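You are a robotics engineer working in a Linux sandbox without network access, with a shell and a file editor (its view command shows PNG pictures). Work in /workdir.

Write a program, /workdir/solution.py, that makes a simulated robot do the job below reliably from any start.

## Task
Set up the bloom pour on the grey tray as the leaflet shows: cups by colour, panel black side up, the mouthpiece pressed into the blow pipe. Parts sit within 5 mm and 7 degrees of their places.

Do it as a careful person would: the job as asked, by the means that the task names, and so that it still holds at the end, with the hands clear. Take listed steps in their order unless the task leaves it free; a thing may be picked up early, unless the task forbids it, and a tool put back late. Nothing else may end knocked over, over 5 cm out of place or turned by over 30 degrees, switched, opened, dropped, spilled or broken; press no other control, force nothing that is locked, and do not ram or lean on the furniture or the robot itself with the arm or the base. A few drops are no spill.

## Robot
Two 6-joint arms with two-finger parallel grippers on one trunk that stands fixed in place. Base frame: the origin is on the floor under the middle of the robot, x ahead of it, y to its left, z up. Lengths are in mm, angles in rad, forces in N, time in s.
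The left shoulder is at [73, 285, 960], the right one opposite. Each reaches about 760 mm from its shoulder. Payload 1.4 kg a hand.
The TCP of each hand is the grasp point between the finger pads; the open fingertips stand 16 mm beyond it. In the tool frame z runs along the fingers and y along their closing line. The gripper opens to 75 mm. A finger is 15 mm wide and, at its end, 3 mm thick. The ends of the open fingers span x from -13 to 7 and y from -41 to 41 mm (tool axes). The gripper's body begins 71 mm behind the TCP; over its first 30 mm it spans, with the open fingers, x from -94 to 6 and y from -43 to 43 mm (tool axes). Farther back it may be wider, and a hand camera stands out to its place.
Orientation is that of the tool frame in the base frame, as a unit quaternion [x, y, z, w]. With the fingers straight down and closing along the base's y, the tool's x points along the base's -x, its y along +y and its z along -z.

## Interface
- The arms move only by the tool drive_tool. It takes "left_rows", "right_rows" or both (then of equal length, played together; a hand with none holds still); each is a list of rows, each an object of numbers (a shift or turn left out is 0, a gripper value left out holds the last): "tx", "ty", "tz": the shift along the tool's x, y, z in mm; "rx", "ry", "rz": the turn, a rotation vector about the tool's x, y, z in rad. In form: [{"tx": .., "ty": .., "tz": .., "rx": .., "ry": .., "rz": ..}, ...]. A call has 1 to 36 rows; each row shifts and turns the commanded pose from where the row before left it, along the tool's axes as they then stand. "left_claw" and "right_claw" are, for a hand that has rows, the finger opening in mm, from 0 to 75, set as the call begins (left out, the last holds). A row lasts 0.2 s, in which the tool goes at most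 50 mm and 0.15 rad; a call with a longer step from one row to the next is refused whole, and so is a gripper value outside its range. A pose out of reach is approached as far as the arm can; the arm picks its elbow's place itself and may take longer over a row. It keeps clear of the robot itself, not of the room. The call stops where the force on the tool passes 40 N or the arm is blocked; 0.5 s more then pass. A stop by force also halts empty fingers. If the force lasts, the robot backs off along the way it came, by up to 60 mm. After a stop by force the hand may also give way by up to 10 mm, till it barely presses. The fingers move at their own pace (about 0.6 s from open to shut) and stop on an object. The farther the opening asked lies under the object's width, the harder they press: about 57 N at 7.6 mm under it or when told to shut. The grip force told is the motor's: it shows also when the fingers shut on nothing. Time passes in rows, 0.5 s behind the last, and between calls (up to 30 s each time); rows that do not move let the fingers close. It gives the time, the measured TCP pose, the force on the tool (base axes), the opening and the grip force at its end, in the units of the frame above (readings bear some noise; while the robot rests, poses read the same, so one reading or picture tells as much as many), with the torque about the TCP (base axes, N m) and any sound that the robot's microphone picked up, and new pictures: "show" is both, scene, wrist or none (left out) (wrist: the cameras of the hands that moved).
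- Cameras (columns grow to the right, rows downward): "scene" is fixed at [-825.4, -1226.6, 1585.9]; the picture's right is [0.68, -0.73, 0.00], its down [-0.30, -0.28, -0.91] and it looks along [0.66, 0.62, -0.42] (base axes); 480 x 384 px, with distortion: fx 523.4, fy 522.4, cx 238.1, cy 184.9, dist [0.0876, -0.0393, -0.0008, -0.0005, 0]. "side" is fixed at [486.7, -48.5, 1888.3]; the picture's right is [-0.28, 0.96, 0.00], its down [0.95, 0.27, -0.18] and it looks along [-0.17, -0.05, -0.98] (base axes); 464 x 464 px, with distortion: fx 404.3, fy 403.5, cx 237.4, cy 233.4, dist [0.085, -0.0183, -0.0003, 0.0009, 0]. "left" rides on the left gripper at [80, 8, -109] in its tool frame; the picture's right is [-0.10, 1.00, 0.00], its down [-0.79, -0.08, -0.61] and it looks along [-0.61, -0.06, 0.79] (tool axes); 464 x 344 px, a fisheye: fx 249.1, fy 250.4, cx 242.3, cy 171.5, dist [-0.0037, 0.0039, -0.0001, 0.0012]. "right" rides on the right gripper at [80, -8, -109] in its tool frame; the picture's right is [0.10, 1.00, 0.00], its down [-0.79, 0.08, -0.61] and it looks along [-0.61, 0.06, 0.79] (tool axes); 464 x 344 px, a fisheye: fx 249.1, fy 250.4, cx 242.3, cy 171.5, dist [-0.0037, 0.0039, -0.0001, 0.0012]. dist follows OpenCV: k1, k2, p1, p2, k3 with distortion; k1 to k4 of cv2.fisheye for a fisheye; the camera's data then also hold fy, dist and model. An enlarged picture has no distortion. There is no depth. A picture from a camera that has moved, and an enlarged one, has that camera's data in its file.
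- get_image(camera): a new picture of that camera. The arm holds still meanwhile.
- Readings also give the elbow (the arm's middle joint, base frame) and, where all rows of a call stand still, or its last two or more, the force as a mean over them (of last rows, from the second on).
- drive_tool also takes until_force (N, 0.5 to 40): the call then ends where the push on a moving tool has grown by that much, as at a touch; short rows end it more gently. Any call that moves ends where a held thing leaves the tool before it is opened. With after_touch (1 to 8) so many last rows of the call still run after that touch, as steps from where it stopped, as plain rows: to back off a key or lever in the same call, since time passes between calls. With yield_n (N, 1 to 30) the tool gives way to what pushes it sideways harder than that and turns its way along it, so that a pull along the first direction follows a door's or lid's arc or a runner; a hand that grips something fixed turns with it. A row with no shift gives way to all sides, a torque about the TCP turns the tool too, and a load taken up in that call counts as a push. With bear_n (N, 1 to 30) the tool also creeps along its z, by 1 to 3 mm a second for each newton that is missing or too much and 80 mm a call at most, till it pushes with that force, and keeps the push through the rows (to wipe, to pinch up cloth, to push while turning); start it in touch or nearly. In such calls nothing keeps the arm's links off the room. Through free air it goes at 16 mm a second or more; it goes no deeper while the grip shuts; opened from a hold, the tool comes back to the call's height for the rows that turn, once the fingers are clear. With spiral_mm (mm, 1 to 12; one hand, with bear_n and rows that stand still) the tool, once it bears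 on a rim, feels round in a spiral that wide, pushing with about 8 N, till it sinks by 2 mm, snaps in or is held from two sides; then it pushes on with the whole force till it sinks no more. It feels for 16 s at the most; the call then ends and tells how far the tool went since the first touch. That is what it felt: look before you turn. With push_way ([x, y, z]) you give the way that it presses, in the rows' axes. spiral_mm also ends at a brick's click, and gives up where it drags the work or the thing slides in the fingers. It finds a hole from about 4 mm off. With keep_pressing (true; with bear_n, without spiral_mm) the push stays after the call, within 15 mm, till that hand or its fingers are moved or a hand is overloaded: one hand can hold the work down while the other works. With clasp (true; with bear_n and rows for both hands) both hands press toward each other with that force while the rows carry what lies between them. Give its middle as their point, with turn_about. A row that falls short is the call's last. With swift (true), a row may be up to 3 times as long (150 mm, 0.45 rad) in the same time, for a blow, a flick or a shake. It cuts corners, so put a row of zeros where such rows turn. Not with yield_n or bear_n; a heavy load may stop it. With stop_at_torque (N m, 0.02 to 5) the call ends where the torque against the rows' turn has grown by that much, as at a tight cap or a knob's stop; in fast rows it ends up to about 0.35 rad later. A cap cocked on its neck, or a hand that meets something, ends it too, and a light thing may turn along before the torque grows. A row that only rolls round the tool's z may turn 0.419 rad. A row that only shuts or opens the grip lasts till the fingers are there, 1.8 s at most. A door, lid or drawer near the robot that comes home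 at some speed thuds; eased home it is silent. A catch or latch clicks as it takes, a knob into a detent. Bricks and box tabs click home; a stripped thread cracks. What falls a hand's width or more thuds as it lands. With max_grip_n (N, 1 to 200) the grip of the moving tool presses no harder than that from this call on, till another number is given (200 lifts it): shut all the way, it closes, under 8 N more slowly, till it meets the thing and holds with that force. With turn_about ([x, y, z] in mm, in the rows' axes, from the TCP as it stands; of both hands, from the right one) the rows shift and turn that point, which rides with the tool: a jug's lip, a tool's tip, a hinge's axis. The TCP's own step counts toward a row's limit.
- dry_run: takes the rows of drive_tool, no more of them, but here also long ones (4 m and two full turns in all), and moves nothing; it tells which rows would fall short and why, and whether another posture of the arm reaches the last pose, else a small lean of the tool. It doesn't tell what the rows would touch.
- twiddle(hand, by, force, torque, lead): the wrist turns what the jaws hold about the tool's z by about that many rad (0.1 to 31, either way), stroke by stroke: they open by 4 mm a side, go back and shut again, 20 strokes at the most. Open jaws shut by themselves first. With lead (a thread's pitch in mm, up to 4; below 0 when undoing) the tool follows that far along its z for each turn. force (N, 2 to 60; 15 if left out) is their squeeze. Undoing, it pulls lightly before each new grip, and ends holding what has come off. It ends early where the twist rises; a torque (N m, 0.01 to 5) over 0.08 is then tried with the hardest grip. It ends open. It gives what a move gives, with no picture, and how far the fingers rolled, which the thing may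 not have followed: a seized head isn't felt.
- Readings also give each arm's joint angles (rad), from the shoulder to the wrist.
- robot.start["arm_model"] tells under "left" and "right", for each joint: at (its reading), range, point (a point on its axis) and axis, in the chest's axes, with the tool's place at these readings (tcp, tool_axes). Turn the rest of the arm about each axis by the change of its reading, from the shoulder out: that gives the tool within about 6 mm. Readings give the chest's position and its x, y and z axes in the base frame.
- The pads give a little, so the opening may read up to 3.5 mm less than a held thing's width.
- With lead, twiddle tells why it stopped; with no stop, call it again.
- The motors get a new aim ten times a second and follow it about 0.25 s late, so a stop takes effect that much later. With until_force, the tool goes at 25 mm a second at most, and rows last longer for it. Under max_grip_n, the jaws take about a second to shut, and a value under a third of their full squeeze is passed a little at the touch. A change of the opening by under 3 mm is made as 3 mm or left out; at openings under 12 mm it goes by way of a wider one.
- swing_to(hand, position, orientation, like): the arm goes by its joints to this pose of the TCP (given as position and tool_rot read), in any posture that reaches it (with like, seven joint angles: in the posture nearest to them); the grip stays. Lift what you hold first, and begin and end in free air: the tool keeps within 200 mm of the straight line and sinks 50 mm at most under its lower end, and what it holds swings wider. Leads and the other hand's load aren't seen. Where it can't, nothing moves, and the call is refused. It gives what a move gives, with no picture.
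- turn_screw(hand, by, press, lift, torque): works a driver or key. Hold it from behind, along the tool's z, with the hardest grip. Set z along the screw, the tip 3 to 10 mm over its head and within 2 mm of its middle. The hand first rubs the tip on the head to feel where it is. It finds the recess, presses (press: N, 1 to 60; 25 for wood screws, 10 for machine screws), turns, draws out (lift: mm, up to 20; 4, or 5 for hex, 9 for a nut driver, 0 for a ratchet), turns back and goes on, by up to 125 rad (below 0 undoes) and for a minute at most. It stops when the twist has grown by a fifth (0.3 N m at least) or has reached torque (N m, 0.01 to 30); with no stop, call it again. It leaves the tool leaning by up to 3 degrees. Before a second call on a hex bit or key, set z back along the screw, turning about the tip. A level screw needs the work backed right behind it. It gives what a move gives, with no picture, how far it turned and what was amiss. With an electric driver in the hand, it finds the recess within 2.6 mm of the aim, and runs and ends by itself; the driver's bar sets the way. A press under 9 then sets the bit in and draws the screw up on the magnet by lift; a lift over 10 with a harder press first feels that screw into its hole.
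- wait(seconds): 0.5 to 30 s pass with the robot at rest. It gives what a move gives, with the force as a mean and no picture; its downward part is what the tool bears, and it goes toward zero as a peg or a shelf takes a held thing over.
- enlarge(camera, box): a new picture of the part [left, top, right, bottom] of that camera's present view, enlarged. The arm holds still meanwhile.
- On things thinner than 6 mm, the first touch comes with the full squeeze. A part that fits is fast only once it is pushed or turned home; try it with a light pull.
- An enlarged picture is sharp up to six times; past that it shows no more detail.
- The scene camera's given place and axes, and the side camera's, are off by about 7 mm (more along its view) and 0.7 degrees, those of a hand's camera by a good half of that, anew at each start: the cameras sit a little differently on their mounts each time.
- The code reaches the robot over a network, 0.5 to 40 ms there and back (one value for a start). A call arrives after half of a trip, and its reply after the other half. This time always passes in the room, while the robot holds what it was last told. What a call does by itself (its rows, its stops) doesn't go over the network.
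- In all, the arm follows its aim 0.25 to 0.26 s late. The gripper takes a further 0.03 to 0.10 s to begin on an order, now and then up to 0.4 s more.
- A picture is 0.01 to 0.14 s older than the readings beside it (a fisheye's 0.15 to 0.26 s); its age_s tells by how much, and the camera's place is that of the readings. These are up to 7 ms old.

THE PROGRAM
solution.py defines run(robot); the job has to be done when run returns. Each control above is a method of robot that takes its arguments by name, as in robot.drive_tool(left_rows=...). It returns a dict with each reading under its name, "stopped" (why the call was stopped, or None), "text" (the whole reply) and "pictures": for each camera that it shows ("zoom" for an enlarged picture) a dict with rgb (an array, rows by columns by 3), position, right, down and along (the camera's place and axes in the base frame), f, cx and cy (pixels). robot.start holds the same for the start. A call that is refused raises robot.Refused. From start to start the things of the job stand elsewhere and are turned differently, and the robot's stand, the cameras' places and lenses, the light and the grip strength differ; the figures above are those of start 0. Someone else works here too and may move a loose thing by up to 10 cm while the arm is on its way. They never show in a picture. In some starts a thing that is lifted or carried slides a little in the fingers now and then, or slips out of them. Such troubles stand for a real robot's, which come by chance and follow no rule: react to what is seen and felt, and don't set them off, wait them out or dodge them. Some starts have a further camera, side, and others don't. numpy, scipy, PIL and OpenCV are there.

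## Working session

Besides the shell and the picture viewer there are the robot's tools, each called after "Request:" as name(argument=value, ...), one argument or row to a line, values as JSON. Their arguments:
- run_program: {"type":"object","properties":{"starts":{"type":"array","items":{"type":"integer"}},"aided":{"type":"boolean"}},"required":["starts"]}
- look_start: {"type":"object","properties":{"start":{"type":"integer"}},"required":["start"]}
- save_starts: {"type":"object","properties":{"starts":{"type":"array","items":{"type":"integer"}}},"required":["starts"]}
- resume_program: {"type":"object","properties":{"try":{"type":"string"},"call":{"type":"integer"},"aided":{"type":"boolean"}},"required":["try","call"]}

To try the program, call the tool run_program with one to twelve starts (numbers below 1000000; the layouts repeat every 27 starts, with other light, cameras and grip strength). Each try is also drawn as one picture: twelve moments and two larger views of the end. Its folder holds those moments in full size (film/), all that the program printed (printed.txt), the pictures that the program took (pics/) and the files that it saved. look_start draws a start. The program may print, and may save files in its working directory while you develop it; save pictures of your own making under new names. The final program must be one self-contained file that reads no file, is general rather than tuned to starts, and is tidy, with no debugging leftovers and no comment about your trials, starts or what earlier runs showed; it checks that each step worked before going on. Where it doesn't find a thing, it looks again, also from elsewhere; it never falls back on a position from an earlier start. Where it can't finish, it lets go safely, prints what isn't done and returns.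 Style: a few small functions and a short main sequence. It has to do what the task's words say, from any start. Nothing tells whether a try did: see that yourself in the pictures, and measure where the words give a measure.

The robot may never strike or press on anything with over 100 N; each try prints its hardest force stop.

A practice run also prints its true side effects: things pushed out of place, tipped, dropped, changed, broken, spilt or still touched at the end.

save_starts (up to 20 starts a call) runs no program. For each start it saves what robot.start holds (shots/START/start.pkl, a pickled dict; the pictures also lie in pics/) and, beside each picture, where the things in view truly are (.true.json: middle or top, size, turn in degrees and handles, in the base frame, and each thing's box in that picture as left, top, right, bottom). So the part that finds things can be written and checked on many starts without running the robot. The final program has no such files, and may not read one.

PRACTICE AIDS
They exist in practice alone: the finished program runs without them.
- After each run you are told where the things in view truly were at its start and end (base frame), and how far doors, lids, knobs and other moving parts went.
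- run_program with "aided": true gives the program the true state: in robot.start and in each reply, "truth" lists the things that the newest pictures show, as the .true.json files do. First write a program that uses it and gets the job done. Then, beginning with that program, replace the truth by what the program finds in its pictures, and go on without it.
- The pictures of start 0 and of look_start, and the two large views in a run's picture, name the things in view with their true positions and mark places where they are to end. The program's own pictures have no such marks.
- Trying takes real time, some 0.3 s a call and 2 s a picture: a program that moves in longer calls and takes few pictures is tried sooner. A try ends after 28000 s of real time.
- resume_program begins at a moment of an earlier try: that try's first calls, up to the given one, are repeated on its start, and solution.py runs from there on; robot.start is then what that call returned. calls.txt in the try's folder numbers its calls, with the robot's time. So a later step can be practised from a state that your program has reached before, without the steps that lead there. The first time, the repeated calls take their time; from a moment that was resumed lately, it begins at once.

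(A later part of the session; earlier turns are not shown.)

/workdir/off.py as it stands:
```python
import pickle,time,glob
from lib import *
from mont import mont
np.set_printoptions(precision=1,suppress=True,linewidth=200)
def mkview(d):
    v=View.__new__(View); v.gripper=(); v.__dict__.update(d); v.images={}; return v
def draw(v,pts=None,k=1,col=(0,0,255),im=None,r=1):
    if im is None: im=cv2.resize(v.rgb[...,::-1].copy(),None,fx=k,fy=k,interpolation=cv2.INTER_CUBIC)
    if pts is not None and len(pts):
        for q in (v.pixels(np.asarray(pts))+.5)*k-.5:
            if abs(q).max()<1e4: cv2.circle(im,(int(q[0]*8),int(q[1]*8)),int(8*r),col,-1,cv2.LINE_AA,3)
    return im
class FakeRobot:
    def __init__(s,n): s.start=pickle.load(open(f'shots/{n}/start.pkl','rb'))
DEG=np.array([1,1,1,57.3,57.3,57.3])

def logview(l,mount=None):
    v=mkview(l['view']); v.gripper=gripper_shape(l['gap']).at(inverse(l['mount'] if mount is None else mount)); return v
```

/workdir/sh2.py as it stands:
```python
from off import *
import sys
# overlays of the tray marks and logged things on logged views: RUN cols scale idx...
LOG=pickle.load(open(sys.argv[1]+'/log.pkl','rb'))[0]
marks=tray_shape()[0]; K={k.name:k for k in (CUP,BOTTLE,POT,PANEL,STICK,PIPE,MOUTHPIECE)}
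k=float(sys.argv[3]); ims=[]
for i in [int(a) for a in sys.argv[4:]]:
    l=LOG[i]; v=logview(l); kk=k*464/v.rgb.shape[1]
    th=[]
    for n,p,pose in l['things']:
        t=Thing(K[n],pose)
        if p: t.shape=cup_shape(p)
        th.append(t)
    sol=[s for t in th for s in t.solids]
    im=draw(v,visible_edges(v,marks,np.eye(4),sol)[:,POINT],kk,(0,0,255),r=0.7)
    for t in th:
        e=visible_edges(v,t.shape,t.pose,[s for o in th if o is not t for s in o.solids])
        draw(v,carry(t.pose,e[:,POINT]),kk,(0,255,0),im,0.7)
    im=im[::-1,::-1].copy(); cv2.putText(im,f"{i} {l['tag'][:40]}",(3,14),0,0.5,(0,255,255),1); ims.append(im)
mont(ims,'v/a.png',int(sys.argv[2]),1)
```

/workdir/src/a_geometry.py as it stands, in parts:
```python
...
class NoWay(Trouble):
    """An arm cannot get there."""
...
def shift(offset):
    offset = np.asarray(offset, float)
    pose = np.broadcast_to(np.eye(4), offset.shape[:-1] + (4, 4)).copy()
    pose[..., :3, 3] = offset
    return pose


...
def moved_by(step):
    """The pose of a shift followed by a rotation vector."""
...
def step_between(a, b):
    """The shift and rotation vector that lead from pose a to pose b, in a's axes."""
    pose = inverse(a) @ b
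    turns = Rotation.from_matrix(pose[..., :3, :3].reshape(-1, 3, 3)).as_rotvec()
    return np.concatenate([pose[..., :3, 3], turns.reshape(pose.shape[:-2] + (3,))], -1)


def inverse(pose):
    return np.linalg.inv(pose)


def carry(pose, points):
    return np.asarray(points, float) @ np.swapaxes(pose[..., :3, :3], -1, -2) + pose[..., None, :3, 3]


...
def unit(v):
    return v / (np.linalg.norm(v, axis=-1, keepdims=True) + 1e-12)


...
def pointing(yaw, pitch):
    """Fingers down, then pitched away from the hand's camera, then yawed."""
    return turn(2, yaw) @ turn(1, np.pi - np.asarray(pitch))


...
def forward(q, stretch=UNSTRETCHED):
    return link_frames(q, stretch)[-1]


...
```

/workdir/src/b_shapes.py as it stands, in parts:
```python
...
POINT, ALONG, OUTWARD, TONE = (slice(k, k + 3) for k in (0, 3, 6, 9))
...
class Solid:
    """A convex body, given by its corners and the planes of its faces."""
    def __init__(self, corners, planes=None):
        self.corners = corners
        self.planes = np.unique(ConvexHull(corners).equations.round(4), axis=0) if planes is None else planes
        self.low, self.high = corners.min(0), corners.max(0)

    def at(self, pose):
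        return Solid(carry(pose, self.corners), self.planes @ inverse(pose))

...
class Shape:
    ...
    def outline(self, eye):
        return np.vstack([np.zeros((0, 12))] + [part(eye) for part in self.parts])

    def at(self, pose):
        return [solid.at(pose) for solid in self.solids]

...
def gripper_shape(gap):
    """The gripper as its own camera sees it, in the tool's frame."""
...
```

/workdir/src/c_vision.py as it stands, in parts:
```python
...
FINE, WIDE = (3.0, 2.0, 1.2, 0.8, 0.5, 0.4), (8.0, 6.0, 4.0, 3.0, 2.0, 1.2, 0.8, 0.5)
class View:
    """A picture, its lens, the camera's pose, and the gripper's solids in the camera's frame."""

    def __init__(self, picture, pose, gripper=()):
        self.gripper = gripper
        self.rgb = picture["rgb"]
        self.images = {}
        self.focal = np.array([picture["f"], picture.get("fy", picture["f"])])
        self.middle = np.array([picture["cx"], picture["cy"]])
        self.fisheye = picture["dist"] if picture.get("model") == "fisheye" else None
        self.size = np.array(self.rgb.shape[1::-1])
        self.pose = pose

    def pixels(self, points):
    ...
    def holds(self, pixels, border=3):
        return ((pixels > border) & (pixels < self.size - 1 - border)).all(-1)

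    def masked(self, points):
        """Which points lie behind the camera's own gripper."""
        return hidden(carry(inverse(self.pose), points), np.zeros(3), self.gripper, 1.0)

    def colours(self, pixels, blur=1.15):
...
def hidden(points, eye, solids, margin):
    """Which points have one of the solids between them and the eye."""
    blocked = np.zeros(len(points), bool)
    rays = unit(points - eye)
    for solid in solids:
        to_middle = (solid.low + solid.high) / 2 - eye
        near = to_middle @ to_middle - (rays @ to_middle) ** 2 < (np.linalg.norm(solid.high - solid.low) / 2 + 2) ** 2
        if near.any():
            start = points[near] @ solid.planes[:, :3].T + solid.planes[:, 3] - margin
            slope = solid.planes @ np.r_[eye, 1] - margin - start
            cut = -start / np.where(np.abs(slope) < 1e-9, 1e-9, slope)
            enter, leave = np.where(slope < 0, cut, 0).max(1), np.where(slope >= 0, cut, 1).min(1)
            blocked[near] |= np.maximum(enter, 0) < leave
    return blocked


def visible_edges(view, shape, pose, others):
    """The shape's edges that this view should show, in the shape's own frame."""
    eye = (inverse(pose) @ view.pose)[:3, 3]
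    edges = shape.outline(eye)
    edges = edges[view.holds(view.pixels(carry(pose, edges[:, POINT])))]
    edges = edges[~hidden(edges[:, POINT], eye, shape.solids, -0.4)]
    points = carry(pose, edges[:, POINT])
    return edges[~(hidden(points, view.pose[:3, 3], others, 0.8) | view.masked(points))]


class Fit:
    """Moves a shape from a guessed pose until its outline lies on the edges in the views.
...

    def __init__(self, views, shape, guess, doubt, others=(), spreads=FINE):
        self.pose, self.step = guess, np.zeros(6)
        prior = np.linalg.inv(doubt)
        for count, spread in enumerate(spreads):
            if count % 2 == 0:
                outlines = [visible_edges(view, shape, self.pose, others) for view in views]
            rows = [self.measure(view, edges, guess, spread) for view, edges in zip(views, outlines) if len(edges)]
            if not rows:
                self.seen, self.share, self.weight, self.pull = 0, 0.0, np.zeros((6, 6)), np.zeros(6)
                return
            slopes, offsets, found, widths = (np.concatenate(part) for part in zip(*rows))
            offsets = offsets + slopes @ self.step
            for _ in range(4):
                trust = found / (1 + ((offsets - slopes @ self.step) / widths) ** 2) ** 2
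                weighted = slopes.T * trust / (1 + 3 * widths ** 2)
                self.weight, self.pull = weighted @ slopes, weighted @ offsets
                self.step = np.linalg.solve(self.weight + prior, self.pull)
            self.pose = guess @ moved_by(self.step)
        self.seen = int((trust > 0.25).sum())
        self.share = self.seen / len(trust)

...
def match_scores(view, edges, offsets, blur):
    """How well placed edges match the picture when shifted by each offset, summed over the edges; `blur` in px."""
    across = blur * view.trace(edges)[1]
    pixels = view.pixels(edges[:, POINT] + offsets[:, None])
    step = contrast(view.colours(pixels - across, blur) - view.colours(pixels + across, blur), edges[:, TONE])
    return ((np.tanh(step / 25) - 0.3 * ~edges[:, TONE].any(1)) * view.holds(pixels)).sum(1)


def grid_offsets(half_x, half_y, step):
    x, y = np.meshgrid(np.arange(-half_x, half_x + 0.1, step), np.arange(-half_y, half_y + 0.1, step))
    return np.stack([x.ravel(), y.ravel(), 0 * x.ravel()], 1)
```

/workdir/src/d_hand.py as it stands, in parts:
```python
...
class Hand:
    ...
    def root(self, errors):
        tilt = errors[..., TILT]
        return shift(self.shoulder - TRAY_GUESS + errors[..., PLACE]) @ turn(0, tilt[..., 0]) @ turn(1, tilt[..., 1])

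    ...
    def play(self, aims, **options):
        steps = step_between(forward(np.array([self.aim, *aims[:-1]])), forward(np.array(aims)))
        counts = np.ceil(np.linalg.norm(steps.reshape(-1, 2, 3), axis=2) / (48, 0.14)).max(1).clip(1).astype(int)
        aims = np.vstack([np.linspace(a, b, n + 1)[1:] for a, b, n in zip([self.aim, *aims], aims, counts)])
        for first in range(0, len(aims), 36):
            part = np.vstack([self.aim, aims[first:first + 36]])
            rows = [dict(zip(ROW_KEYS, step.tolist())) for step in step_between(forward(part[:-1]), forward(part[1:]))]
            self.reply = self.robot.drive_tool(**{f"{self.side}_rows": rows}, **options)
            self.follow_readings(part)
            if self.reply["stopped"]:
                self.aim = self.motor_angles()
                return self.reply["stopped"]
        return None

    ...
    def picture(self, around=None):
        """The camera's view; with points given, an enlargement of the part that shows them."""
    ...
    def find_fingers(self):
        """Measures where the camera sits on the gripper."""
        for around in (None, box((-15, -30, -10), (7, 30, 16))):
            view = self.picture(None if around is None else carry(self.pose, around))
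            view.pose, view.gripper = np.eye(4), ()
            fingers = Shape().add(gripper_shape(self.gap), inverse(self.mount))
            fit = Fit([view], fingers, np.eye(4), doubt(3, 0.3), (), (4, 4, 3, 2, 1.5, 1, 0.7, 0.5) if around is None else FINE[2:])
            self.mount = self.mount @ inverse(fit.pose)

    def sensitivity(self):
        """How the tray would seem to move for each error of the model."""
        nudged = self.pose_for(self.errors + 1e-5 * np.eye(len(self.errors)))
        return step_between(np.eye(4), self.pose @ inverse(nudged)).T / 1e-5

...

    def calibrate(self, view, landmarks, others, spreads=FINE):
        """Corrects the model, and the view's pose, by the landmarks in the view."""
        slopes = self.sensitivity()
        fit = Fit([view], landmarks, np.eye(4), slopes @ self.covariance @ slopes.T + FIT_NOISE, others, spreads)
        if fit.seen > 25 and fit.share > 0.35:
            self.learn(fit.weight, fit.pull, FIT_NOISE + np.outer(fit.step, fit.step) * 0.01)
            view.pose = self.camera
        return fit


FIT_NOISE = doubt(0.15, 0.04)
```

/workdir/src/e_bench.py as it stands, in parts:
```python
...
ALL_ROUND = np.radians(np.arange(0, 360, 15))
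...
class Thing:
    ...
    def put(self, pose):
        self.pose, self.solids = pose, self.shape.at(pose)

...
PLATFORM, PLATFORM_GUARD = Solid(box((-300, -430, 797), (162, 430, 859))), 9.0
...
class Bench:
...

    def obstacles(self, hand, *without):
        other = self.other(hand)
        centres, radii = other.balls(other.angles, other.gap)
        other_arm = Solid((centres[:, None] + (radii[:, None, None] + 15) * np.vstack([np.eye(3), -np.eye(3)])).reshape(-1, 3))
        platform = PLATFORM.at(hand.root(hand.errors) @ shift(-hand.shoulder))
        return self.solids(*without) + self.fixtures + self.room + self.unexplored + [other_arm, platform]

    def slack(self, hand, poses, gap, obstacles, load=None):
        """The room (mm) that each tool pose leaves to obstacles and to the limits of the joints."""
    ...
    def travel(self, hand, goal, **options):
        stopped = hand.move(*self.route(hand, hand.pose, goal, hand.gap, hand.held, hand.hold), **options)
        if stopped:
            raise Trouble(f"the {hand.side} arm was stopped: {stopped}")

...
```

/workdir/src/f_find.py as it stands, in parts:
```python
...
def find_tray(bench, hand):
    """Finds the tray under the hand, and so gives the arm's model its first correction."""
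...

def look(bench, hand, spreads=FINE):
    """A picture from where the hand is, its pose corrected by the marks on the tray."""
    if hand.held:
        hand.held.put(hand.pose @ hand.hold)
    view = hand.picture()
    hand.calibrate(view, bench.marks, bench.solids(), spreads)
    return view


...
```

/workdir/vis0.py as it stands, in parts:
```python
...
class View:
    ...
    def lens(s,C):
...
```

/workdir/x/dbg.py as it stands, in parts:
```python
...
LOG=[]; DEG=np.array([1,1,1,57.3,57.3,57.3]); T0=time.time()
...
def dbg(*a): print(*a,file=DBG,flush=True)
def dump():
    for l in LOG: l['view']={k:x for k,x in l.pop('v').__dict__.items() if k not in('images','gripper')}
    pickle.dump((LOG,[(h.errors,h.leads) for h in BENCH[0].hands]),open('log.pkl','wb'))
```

View /workdir/v/a.png

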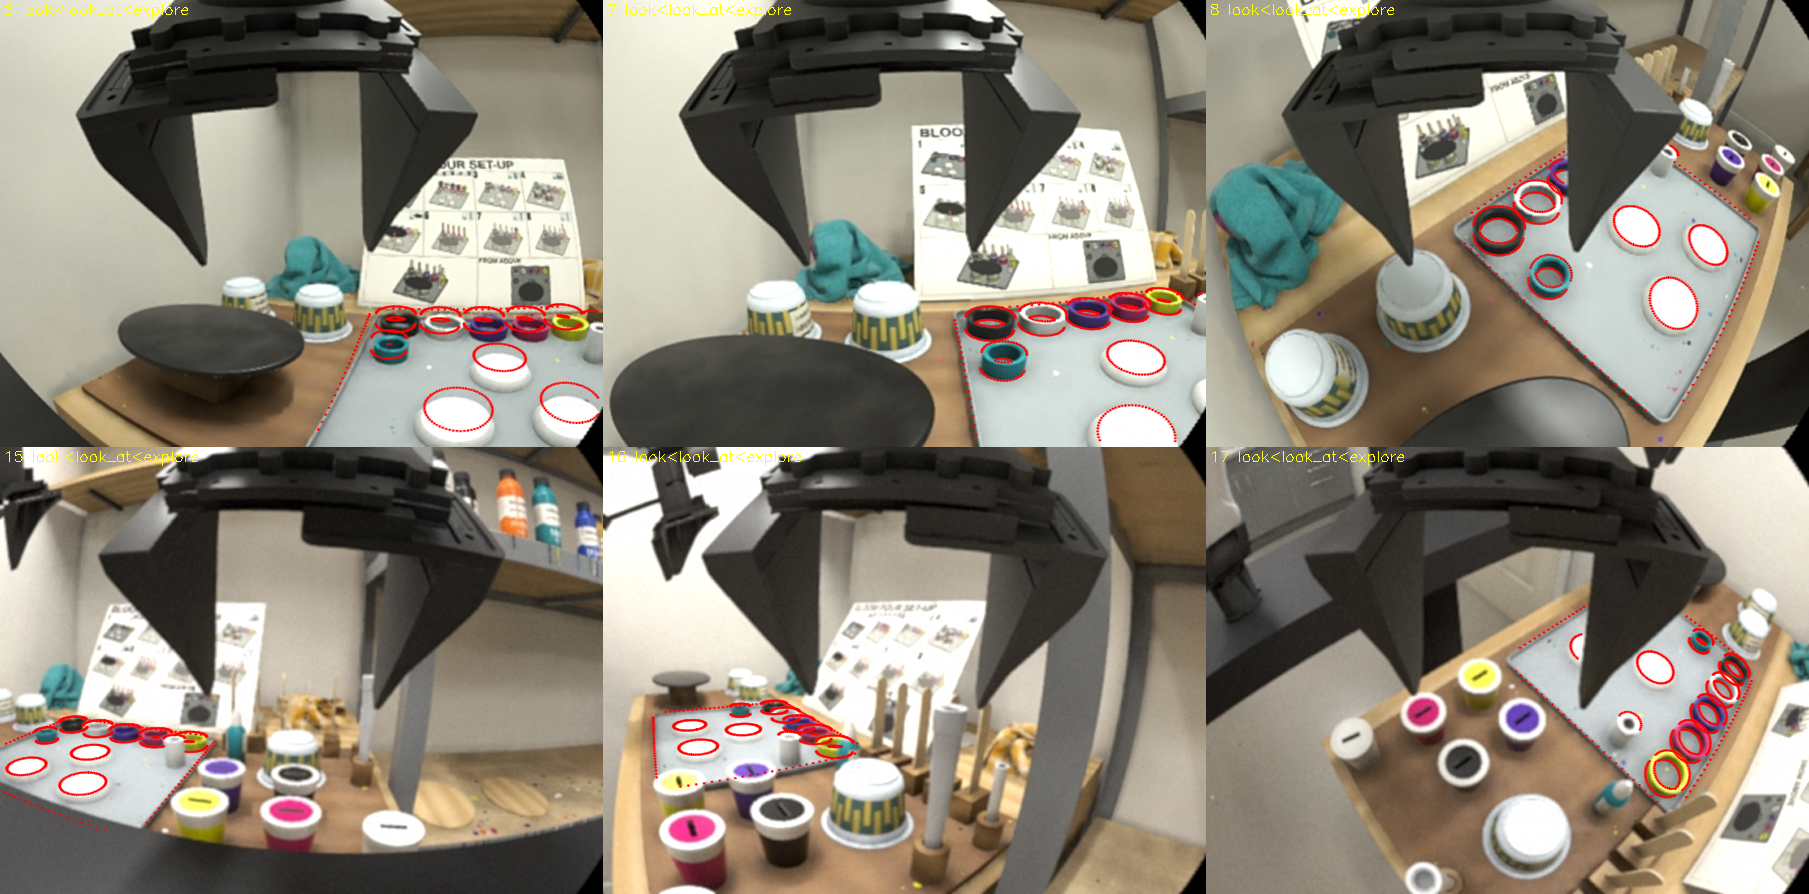

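```bash
cd /workdir && python - <<'EOF'
import re
def sub(f,a,b):
    s=open(f).read(); assert s.count(a)==1,(f,a,s.count(a)); open(f,'w').write(s.replace(a,b))
sub('src/d_hand.py','''        steps = step_between(forward(np.array([self.aim, *aims[:-1]])), forward(np.array(aims)))
        counts = np.ceil(np.linalg.norm(steps.reshape(-1, 2, 3), axis=2) / (48, 0.14)).max(1).clip(1).astype(int)
        aims = np.vstack([np.linspace(a, b, n + 1)[1:] for a, b, n in zip([self.aim, *aims], aims, counts)])
''','''        """Sends joint aims as rows, split where a row would be too long."""
        for _ in range(3):
            steps = step_between(forward(np.array([self.aim, *aims[:-1]])), forward(np.array(aims)))
            counts = np.ceil(np.linalg.norm(steps.reshape(-1, 2, 3), axis=2) / (48, 0.14)).max(1).clip(1).astype(int)
            aims = np.vstack([np.linspace(a, b, n + 1)[1:] for a, b, n in zip([self.aim, *aims], aims, counts)])
''')
sub('src/d_hand.py','''    def calibrate(self, view, landmarks, others, spreads=FINE):
        """Corrects the model, and the view's pose, by the landmarks in the view."""
        slopes = self.sensitivity()
        fit = Fit([view], landmarks, np.eye(4), slopes @ self.covariance @ slopes.T + FIT_NOISE, others, spreads)
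        if fit.seen > 25 and fit.share > 0.35:
''','''    def calibrate(self, view, landmarks, others):
        """Corrects the model, and the view's pose, by the landmarks in the view."""
        slopes = self.sensitivity()
        spread = slopes @ self.covariance @ slopes.T + FIT_NOISE
        fit = Fit([view], landmarks, np.eye(4), spread, others)
        if fit.share < 0.7 and len(edges := visible_edges(view, landmarks, np.eye(4), others)) > 100:
            offsets = grid_offsets(24, 24, 2) @ view.pose[:3, :3].T
            start = np.r_[offsets[match_scores(view, edges[::3], offsets, 2).argmax()], 0, 0, 0]
            fit = max(fit, Fit([view], landmarks, np.eye(4), 4 * spread, others, WIDE[2:], start), key=lambda each: each.share)
        if fit.seen > 25 and fit.share > 0.5:
''')
sub('src/c_vision.py','''others=(), spreads=FINE):
        self.pose, self.step = guess, np.zeros(6)
''','''others=(), spreads=FINE, start=np.zeros(6)):
        self.pose, self.step = guess @ moved_by(start), start
''')
sub('src/e_bench.py','''    def obstacles(self, hand, *without):
        other = self.other(hand)
        centres, radii = other.balls(other.angles, other.gap)
        other_arm = Solid((centres[:, None] + (radii[:, None, None] + 15) * np.vstack([np.eye(3), -np.eye(3)])).reshape(-1, 3))
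        platform = PLATFORM.at(hand.root(hand.errors) @ shift(-hand.shoulder))
        return self.solids(*without) + self.fixtures + self.room + self.unexplored + [other_arm, platform]
''','''    def robot_parts(self, hand):
        """The other arm and the platform that carries both."""
        other = self.other(hand)
        centres, radii = other.balls(other.angles, other.gap)
        other_arm = Solid((centres[:, None] + (radii[:, None, None] + 15) * np.vstack([np.eye(3), -np.eye(3)])).reshape(-1, 3))
        return [other_arm, PLATFORM.at(hand.root(hand.errors) @ shift(-hand.shoulder))]

    def obstacles(self, hand, *without):
        return self.solids(*without) + self.fixtures + self.room + self.unexplored + self.robot_parts(hand)
''')
s=open('src/f_find.py').read()
i=s.index('def look(bench')
s=s[:i]+'''def look(bench, hand):
    """A picture from where the hand is, its pose corrected by the marks on the tray."""
    if hand.held:
        hand.held.put(hand.pose @ hand.hold)
    view = hand.picture()
    view.screens += [solid.at(inverse(view.pose)) for solid in bench.robot_parts(hand)]
    hand.calibrate(view, bench.marks, bench.solids())
    return view


SIGHT = np.array([-0.34, 0.0, 0.94])


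def look_at(bench, hand, points, distance, earlier=(), *without):
    """Takes the hand to where it sees the points and the tray well, away from the places of earlier views."""
    middle = np.mean(points, 0)
    turns = np.array([pointing(yaw, pitch) for yaw in ALL_ROUND for pitch in np.radians((-30, -15, 0, 15, 30, 45))])
    poses = np.vstack([shift(middle) @ turns @ shift(-share * distance * SIGHT - hand.mount[:3, 3]) for share in (0.85, 1, 1.2)])
    poses = poses[bench.slack(hand, poses, hand.gap, bench.obstacles(hand)) > 10]
    marks, solids, costs = bench.marks.outline(900 * Z)[::12, POINT], bench.solids(*without) + bench.robot_parts(hand), []
    for pose in poses:
        hand.lens.pose = pose @ hand.mount
        eye = hand.lens.pose[:3, 3]
        shown, tray = (np.mean(hand.lens.shows(each, 10) & ~hidden(each, eye, solids, 0)) for each in (points, marks))
        sameness = sum(np.exp(-np.linalg.norm(eye - view.pose[:3, 3]) / 90) for view in earlier)
        effort = np.linalg.norm(step_between(hand.pose, pose) * np.repeat((1, 150), 3)) / 1500
        slant = 1 - unit(eye - middle)[2]
        costs.append(2 * sameness + effort + 2 * slant + np.linalg.norm(eye - middle) / distance - 2 * min(0.4, tray) - 3 * shown)
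    for pose in poses[np.argsort(costs)[:5]]:
        try:
            bench.travel(hand, pose)
        except NoWay:
            continue
        return look(bench, hand)
    raise NoWay(f"the {hand.side} arm finds no place to look from")


def patch(middle, half_x, half_y):
    return grid_offsets(half_x, half_y, min(half_x, half_y) / 2) + (*middle[:2], 20)


def explore(bench, hand):
    """Calibrates the arm over the tray, and returns views of its side of the board."""
    find_tray(bench, hand)
    views = []
    for x, y in ((0, 0), (0, 60), (-60, 290), (60, 290), (-60, 310), (80, 310)):
        views.append(look_at(bench, hand, patch((x, y * hand.sign), 100, 110), 320, views))
    return views
'''
open('src/f_find.py','w').write(s)
sub('src/c_vision.py','''    """A picture, its lens, the camera's pose, and the gripper's solids in the camera's frame."""

    def __init__(self, picture, pose, gripper=()):
        self.gripper = gripper
''','''    """A picture, its lens, the camera's pose, and in the camera's frame the robot's parts that screen it."""

    def __init__(self, picture, pose, screens=()):
        self.screens = screens
''')
sub('src/c_vision.py','''    def masked(self, points):
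        """Which points lie behind the camera's own gripper."""
        return hidden(carry(inverse(self.pose), points), np.zeros(3), self.gripper, 1.0)
''','''    def shows(self, points, border=3):
        screened = hidden(carry(inverse(self.pose), points), np.zeros(3), self.screens, 1.0)
        return self.holds(self.pixels(points), border) & ~screened
''')
sub('src/c_vision.py','''    edges = edges[view.holds(view.pixels(carry(pose, edges[:, POINT])))]
    edges = edges[~hidden(edges[:, POINT], eye, shape.solids, -0.4)]
    points = carry(pose, edges[:, POINT])
    return edges[~(hidden(points, view.pose[:3, 3], others, 0.8) | view.masked(points))]
''','''    edges = edges[view.shows(carry(pose, edges[:, POINT]))]
    edges = edges[~hidden(edges[:, POINT], eye, shape.solids, -0.4)]
    return edges[~hidden(carry(pose, edges[:, POINT]), view.pose[:3, 3], others, 0.8)]
''')
sub('src/c_vision.py','''    blocked = np.zeros(len(points), bool)
    rays = unit(points - eye)
    for solid in solids:
        to_middle = (solid.low + solid.high) / 2 - eye
        near = to_middle @ to_middle - (rays @ to_middle) ** 2 < (np.linalg.norm(solid.high - solid.low) / 2 + 2) ** 2
        if near.any():
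''','''    blocked = np.zeros(len(points), bool)
    balls = np.array([solid.ball for solid in solids]).reshape(-1, 4) - (*eye, -2)
    passing = (balls[:, :3] ** 2).sum(1) - (unit(points - eye) @ balls[:, :3].T) ** 2 < balls[:, 3] ** 2
    for solid, near in zip(solids, passing.T):
        if near.any():
''')
sub('src/b_shapes.py','''        self.low, self.high = corners.min(0), corners.max(0)
''','''        self.low, self.high = corners.min(0), corners.max(0)
        self.ball = np.r_[self.low + self.high, np.linalg.norm(self.high - self.low)] / 2
''')
sub('src/d_hand.py','view.pose, view.gripper = np.eye(4), ()','view.pose, view.screens = np.eye(4), ()')
sub('off.py','v.gripper=(); ','v.screens=(); ')
sub('off.py',"v=mkview(l['view']); v.gripper=gripper_shape(l['gap']).at(inverse(l['mount'] if mount is None else mount)); return v","v=mkview(l['view']); v.screens=[Solid(*s) for s in v.screens]; return v")
sub('x/dbg.py',"""    for l in LOG: l['view']={k:x for k,x in l.pop('v').__dict__.items() if k not in('images','gripper')}
""","""    for l in LOG:
        l['view']={k:x for k,x in l.pop('v').__dict__.items() if k!='images'}; l['view']['screens']=[(s.corners.astype('f4'),s.planes.astype('f4')) for s in l['view']['screens']]
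""")
EOF
python build.py x/dbg.py x/s1.py && python -c "import lib"
```

```text
(no output)
```

Request:
run_program(
  starts=[0,1,2,3,7,8],
)

```text
start 0: the program ran to its end; ended at 67 s after 36 calls; force stops 0; side effects: none; picture: runs/013_start0/film.png
truly, at the start (base frame, mm): stand pot middle [472.0, 236.0, 759.0], turned -101.0 degrees; stand pot middle [442.0, 362.0, 759.0], turned 180.0 degrees; primed oval panel middle [267.0, 302.0, 787.0], turned -90.0 degrees; mixing stick middle [483.0, -195.0, 794.0], turned 0.0 degrees; lidded black paint cup middle [292.0, -308.0, 754.0], turned -90.0 degrees; lidded white paint cup middle [220.0, -404.0, 754.0], turned -76.0 degrees; stand pot middle [387.0, -300.0, 759.0], turned -80.0 degrees; lidded pink paint cup middle [217.0, -308.0, 754.0], turned -90.0 degrees; mixing stick middle [483.0, -318.0, 794.0], turned 0.0 degrees; mixing stick middle [483.0, -236.0, 794.0], turned 0.0 degrees; lidded yellow paint cup middle [217.0, -228.0, 754.0], turned -90.0 degrees; mixing stick middle [483.0, -359.0, 794.0], turned 0.0 degrees; lidded purple paint cup middle [292.0, -228.0, 754.0], turned -90.0 degrees; activator bottle middle [326.0, -403.0, 771.0], turned -24.0 degrees; short blow pipe middle [377.0, -395.0, 802.0], turned 180.0 degrees; mixing stick middle [483.0, -277.0, 794.0], turned 0.0 degrees
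truly, at the end (base frame, mm): stand pot middle [472.0, 236.0, 759.0], turned -101.0 degrees; stand pot middle [442.0, 362.0, 759.0], turned 180.0 degrees; primed oval panel middle [267.0, 302.0, 787.0], turned -90.0 degrees; mixing stick middle [483.0, -195.0, 794.0], turned 0.0 degrees; lidded black paint cup middle [292.0, -308.0, 754.0], turned -90.0 degrees; lidded white paint cup middle [220.0, -404.0, 754.0], turned -76.0 degrees; stand pot middle [387.0, -300.0, 759.0], turned -80.0 degrees; lidded pink paint cup middle [217.0, -308.0, 754.0], turned -90.0 degrees; mixing stick middle [483.0, -318.0, 794.0], turned 0.0 degrees; mixing stick middle [483.0, -236.0, 794.0], turned 0.0 degrees; lidded yellow paint cup middle [217.0, -228.0, 754.0], turned -90.0 degrees; mixing stick middle [483.0, -359.0, 794.0], turned 0.0 degrees; lidded purple paint cup middle [292.0, -228.0, 754.0], turned -90.0 degrees; activator bottle middle [326.0, -403.0, 771.0], turned -24.0 degrees; short blow pipe middle [377.0, -395.0, 802.0], turned 180.0 degrees; mixing stick middle [483.0, -277.0, 794.0], turned 0.0 degrees
82 67.0

start 1: the program ran to its end; ended at 73 s after 36 calls; force stops 0; side effects: none; picture: runs/013_start1/film.png
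truly, at the start (base frame, mm): stand pot middle [542.0, 387.0, 759.0], turned -130.0 degrees; stand pot middle [567.0, 525.0, 759.0], turned 175.0 degrees; primed oval panel middle [367.0, 452.0, 787.0], turned -90.0 degrees; mixing stick middle [583.0, -45.0, 794.0], turned 0.0 degrees; lidded black paint cup middle [392.0, -158.0, 754.0], turned -90.0 degrees; lidded white paint cup middle [317.0, -238.0, 754.0], turned -90.0 degrees; stand pot middle [487.0, -150.0, 759.0], turned -80.0 degrees; lidded pink paint cup middle [317.0, -158.0, 754.0], turned -90.0 degrees; mixing stick middle [583.0, -168.0, 794.0], turned 0.0 degrees; mixing stick middle [583.0, -86.0, 794.0], turned 0.0 degrees; lidded yellow paint cup middle [317.0, -78.0, 754.0], turned -90.0 degrees; mixing stick middle [583.0, -209.0, 794.0], turned 0.0 degrees; lidded purple paint cup middle [392.0, -78.0, 754.0], turned -90.0 degrees; activator bottle middle [487.0, -63.0, 771.0], turned 91.0 degrees; short blow pipe middle [477.0, -245.0, 802.0], turned 180.0 degrees; mixing stick middle [583.0, -127.0, 794.0], turned 0.0 degrees
truly, at the end (base frame, mm): stand pot middle [542.0, 387.0, 759.0], turned -130.0 degrees; stand pot middle [567.0, 525.0, 759.0], turned 175.0 degrees; primed oval panel middle [367.0, 452.0, 787.0], turned -90.0 degrees; mixing stick middle [583.0, -45.0, 794.0], turned 0.0 degrees; lidded black paint cup middle [392.0, -158.0, 754.0], turned -90.0 degrees; lidded white paint cup middle [317.0, -238.0, 754.0], turned -90.0 degrees; stand pot middle [487.0, -150.0, 759.0], turned -80.0 degrees; lidded pink paint cup middle [317.0, -158.0, 754.0], turned -90.0 degrees; mixing stick middle [583.0, -168.0, 794.0], turned 0.0 degrees; mixing stick middle [583.0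, -86.0, 794.0], turned 0.0 degrees; lidded yellow paint cup middle [317.0, -78.0, 754.0], turned -90.0 degrees; mixing stick middle [583.0, -209.0, 794.0], turned 0.0 degrees; lidded purple paint cup middle [392.0, -78.0, 754.0], turned -90.0 degrees; activator bottle middle [487.0, -63.0, 771.0], turned 91.0 degrees; short blow pipe middle [477.0, -245.0, 802.0], turned 180.0 degrees; mixing stick middle [583.0, -127.0, 794.0], turned 0.0 degrees
85 73.2

start 2: the program ran to its end; ended at 63 s after 36 calls; force stops 0; side effects: none; picture: runs/013_start2/film.png
truly, at the start (base frame, mm): stand pot middle [442.0, 287.0, 759.0], turned -130.0 degrees; stand pot middle [442.0, 412.0, 759.0], turned 180.0 degrees; primed oval panel middle [267.0, 352.0, 787.0], turned -90.0 degrees; mixing stick middle [483.0, -145.0, 794.0], turned 0.0 degrees; lidded black paint cup middle [292.0, -258.0, 754.0], turned -90.0 degrees; lidded white paint cup middle [217.0, -338.0, 754.0], turned -90.0 degrees; stand pot middle [387.0, -250.0, 759.0], turned -80.0 degrees; lidded pink paint cup middle [195.0, -246.0, 754.0], turned -167.0 degrees; mixing stick middle [483.0, -268.0, 794.0], turned 0.0 degrees; mixing stick middle [483.0, -186.0, 794.0], turned 0.0 degrees; lidded yellow paint cup middle [217.0, -178.0, 754.0], turned -90.0 degrees; mixing stick middle [483.0, -309.0, 794.0], turned 0.0 degrees; lidded purple paint cup middle [292.0, -178.0, 754.0], turned -90.0 degrees; activator bottle middle [322.0, -367.0, 771.0], turned -68.0 degrees; short blow pipe middle [377.0, -345.0, 802.0], turned 180.0 degrees; mixing stick middle [483.0, -227.0, 794.0], turned 0.0 degrees
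truly, at the end (base frame, mm): stand pot middle [442.0, 287.0, 759.0], turned -130.0 degrees; stand pot middle [442.0, 412.0, 759.0], turned 180.0 degrees; primed oval panel middle [267.0, 352.0, 787.0], turned -90.0 degrees; mixing stick middle [483.0, -145.0, 794.0], turned 0.0 degrees; lidded black paint cup middle [292.0, -258.0, 754.0], turned -90.0 degrees; lidded white paint cup middle [217.0, -338.0, 754.0], turned -90.0 degrees; stand pot middle [387.0, -250.0, 759.0], turned -80.0 degrees; lidded pink paint cup middle [195.0, -246.0, 754.0], turned -167.0 degrees; mixing stick middle [483.0, -268.0, 794.0], turned 0.0 degrees; mixing stick middle [483.0, -186.0, 794.0], turned 0.0 degrees; lidded yellow paint cup middle [217.0, -178.0, 754.0], turned -90.0 degrees; mixing stick middle [483.0, -309.0, 794.0], turned 0.0 degrees; lidded purple paint cup middle [292.0, -178.0, 754.0], turned -90.0 degrees; activator bottle middle [322.0, -367.0, 771.0], turned -68.0 degrees; short blow pipe middle [377.0, -345.0, 802.0], turned 180.0 degrees; mixing stick middle [483.0, -227.0, 794.0], turned 0.0 degrees
80 62.6

start 3: the program ran to its end; ended at 66 s after 36 calls; force stops 0; side effects: none; picture: runs/013_start3/film.png
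truly, at the start (base frame, mm): stand pot middle [492.0, 237.0, 759.0], turned -130.0 degrees; stand pot middle [492.0, 362.0, 759.0], turned 180.0 degrees; primed oval panel middle [317.0, 302.0, 787.0], turned -90.0 degrees; mixing stick middle [533.0, -195.0, 794.0], turned 0.0 degrees; lidded black paint cup middle [342.0, -308.0, 754.0], turned -90.0 degrees; lidded white paint cup middle [272.0, -411.0, 754.0], turned -5.0 degrees; stand pot middle [437.0, -300.0, 759.0], turned -80.0 degrees; lidded pink paint cup middle [267.0, -308.0, 754.0], turned -90.0 degrees; mixing stick middle [533.0, -318.0, 794.0], turned 0.0 degrees; mixing stick middle [533.0, -236.0, 794.0], turned 0.0 degrees; lidded yellow paint cup middle [267.0, -228.0, 754.0], turned -90.0 degrees; mixing stick middle [533.0, -359.0, 794.0], turned 0.0 degrees; lidded purple paint cup middle [342.0, -228.0, 754.0], turned -90.0 degrees; activator bottle middle [339.0, -405.0, 771.0], turned 118.0 degrees; short blow pipe middle [427.0, -395.0, 802.0], turned 180.0 degrees; mixing stick middle [533.0, -277.0, 794.0], turned 0.0 degrees
truly, at the end (base frame, mm): stand pot middle [492.0, 237.0, 759.0], turned -130.0 degrees; stand pot middle [492.0, 362.0, 759.0], turned 180.0 degrees; primed oval panel middle [317.0, 302.0, 787.0], turned -90.0 degrees; mixing stick middle [533.0, -195.0, 794.0], turned 0.0 degrees; lidded black paint cup middle [342.0, -308.0, 754.0], turned -90.0 degrees; lidded white paint cup middle [272.0, -411.0, 754.0], turned -5.0 degrees; stand pot middle [437.0, -300.0, 759.0], turned -80.0 degrees; lidded pink paint cup middle [267.0, -308.0, 754.0], turned -90.0 degrees; mixing stick middle [533.0, -318.0, 794.0], turned 0.0 degrees; mixing stick middle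 [533.0, -236.0, 794.0], turned 0.0 degrees; lidded yellow paint cup middle [267.0, -228.0, 754.0], turned -90.0 degrees; mixing stick middle [533.0, -359.0, 794.0], turned 0.0 degrees; lidded purple paint cup middle [342.0, -228.0, 754.0], turned -90.0 degrees; activator bottle middle [339.0, -405.0, 771.0], turned 118.0 degrees; short blow pipe middle [427.0, -395.0, 802.0], turned 180.0 degrees; mixing stick middle [533.0, -277.0, 794.0], turned 0.0 degrees
81 66.4

start 7: the program ran to its end; ended at 60 s after 36 calls; force stops 0; side effects: none; picture: runs/013_start7/film.png
truly, at the start (base frame, mm): stand pot middle [492.0, 287.0, 759.0], turned -130.0 degrees; stand pot middle [492.0, 412.0, 759.0], turned 180.0 degrees; primed oval panel middle [317.0, 352.0, 787.0], turned -90.0 degrees; mixing stick middle [533.0, -145.0, 794.0], turned 0.0 degrees; lidded black paint cup middle [342.0, -258.0, 754.0], turned -90.0 degrees; lidded white paint cup middle [241.0, -326.0, 754.0], turned 93.0 degrees; stand pot middle [437.0, -250.0, 759.0], turned -80.0 degrees; lidded pink paint cup middle [267.0, -258.0, 754.0], turned -90.0 degrees; mixing stick middle [533.0, -268.0, 794.0], turned 0.0 degrees; mixing stick middle [533.0, -186.0, 794.0], turned 0.0 degrees; lidded yellow paint cup middle [267.0, -178.0, 754.0], turned -90.0 degrees; mixing stick middle [533.0, -309.0, 794.0], turned 0.0 degrees; lidded purple paint cup middle [342.0, -178.0, 754.0], turned -90.0 degrees; activator bottle middle [330.0, -358.0, 771.0], turned 100.0 degrees; short blow pipe middle [427.0, -345.0, 802.0], turned 180.0 degrees; mixing stick middle [533.0, -227.0, 794.0], turned 0.0 degrees
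truly, at the end (base frame, mm): stand pot middle [492.0, 287.0, 759.0], turned -130.0 degrees; stand pot middle [492.0, 412.0, 759.0], turned 180.0 degrees; primed oval panel middle [317.0, 352.0, 787.0], turned -90.0 degrees; mixing stick middle [533.0, -145.0, 794.0], turned 0.0 degrees; lidded black paint cup middle [342.0, -258.0, 754.0], turned -90.0 degrees; lidded white paint cup middle [241.0, -326.0, 754.0], turned 93.0 degrees; stand pot middle [437.0, -250.0, 759.0], turned -80.0 degrees; lidded pink paint cup middle [267.0, -258.0, 754.0], turned -90.0 degrees; mixing stick middle [533.0, -268.0, 794.0], turned 0.0 degrees; mixing stick middle [533.0, -186.0, 794.0], turned 0.0 degrees; lidded yellow paint cup middle [267.0, -178.0, 754.0], turned -90.0 degrees; mixing stick middle [533.0, -309.0, 794.0], turned 0.0 degrees; lidded purple paint cup middle [342.0, -178.0, 754.0], turned -90.0 degrees; activator bottle middle [330.0, -358.0, 771.0], turned 100.0 degrees; short blow pipe middle [427.0, -345.0, 802.0], turned 180.0 degrees; mixing stick middle [533.0, -227.0, 794.0], turned 0.0 degrees
77 60.2

start 8: the program ran to its end; ended at 66 s after 36 calls; force stops 0; side effects: none; picture: runs/013_start8/film.png
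truly, at the start (base frame, mm): stand pot middle [542.0, 337.0, 759.0], turned -130.0 degrees; stand pot middle [542.0, 462.0, 759.0], turned 180.0 degrees; primed oval panel middle [367.0, 402.0, 787.0], turned -90.0 degrees; mixing stick middle [583.0, -95.0, 794.0], turned 0.0 degrees; lidded black paint cup middle [392.0, -208.0, 754.0], turned -90.0 degrees; lidded white paint cup middle [317.0, -288.0, 754.0], turned -90.0 degrees; stand pot middle [487.0, -200.0, 759.0], turned -80.0 degrees; lidded pink paint cup middle [317.0, -208.0, 754.0], turned -90.0 degrees; mixing stick middle [583.0, -218.0, 794.0], turned 0.0 degrees; mixing stick middle [583.0, -136.0, 794.0], turned 0.0 degrees; lidded yellow paint cup middle [317.0, -128.0, 754.0], turned -90.0 degrees; mixing stick middle [583.0, -259.0, 794.0], turned 0.0 degrees; lidded purple paint cup middle [392.0, -128.0, 754.0], turned -90.0 degrees; activator bottle middle [392.0, -288.0, 771.0], turned -90.0 degrees; short blow pipe middle [477.0, -295.0, 802.0], turned 180.0 degrees; mixing stick middle [583.0, -177.0, 794.0], turned 0.0 degrees
truly, at the end (base frame, mm): stand pot middle [542.0, 337.0, 759.0], turned -130.0 degrees; stand pot middle [542.0, 462.0, 759.0], turned 180.0 degrees; primed oval panel middle [367.0, 402.0, 787.0], turned -90.0 degrees; mixing stick middle [583.0, -95.0, 794.0], turned 0.0 degrees; lidded black paint cup middle [392.0, -208.0, 754.0], turned -90.0 degrees; lidded white paint cup middle [317.0, -288.0, 754.0], turned -90.0 degrees; stand pot middle [487.0, -200.0, 759.0], turned -80.0 degrees; lidded pink paint cup middle [317.0, -208.0, 754.0], turned -90.0 degrees; mixing stick middle [583.0, -218.0, 794.0], turned 0.0 degrees; mixing stick middle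 [583.0, -136.0, 794.0], turned 0.0 degrees; lidded yellow paint cup middle [317.0, -128.0, 754.0], turned -90.0 degrees; mixing stick middle [583.0, -259.0, 794.0], turned 0.0 degrees; lidded purple paint cup middle [392.0, -128.0, 754.0], turned -90.0 degrees; activator bottle middle [392.0, -288.0, 771.0], turned -90.0 degrees; short blow pipe middle [477.0, -295.0, 802.0], turned 180.0 degrees; mixing stick middle [583.0, -177.0, 794.0], turned 0.0 degrees
80 65.7
```

```bash
cd /workdir && for s in 0 1 2 3 7 8; do awk '{printf "%s:%s/%s ", $1,$4,$5} END{print ""}' runs/013_start$s/dbg.txt; done; python sh2.py runs/013_start1 4 1 5 6 7 8 14 15 16 17
```

```text
#2:618/0.81 #3:613/0.76 #4:665/0.84 #5:469/0.73 #6:260/0.64 #7:543/0.75 #8:344/0.68 #11:619/0.85 #12:715/0.86 #13:691/0.90 #14:558/0.84 #15:205/0.76 #16:467/0.70 #17:461/0.74 
#2:652/0.90 #3:673/0.91 #4:558/0.79 #5:372/0.86 #6:418/0.79 #7:562/0.89 #8:138/0.70 #11:507/0.90 #12:657/0.85 #13:650/0.88 #14:333/0.88 #15:465/0.73 #16:532/0.83 #17:347/0.69 
#2:695/0.88 #3:591/0.87 #4:664/0.85 #5:504/0.84 #6:275/0.70 #7:314/0.78 #8:428/0.76 #11:628/0.87 #12:732/0.87 #13:722/0.92 #14:605/0.87 #15:394/0.82 #16:516/0.76 #17:429/0.75 
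#2:613/0.80 #3:678/0.79 #4:667/0.88 #5:307/0.77 #6:347/0.74 #7:587/0.83 #8:189/0.68 #11:564/0.81 #12:567/0.79 #13:711/0.84 #14:176/0.88 #15:147/0.77 #16:466/0.77 #17:385/0.73 
#2:657/0.88 #3:656/0.92 #4:563/0.81 #5:310/0.81 #6:345/0.79 #7:539/0.90 #8:435/0.79 #11:581/0.83 #12:682/0.84 #13:708/0.88 #14:549/0.83 #15:319/0.76 #16:476/0.65 #17:471/0.74 
#2:686/0.95 #3:643/0.87 #4:597/0.84 #5:557/0.86 #6:185/0.79 #7:477/0.88 #8:592/0.83 #11:568/0.85 #12:709/0.86 #13:680/0.89 #14:566/0.85 #15:446/0.67 #16:474/0.74 #17:470/0.74 
```

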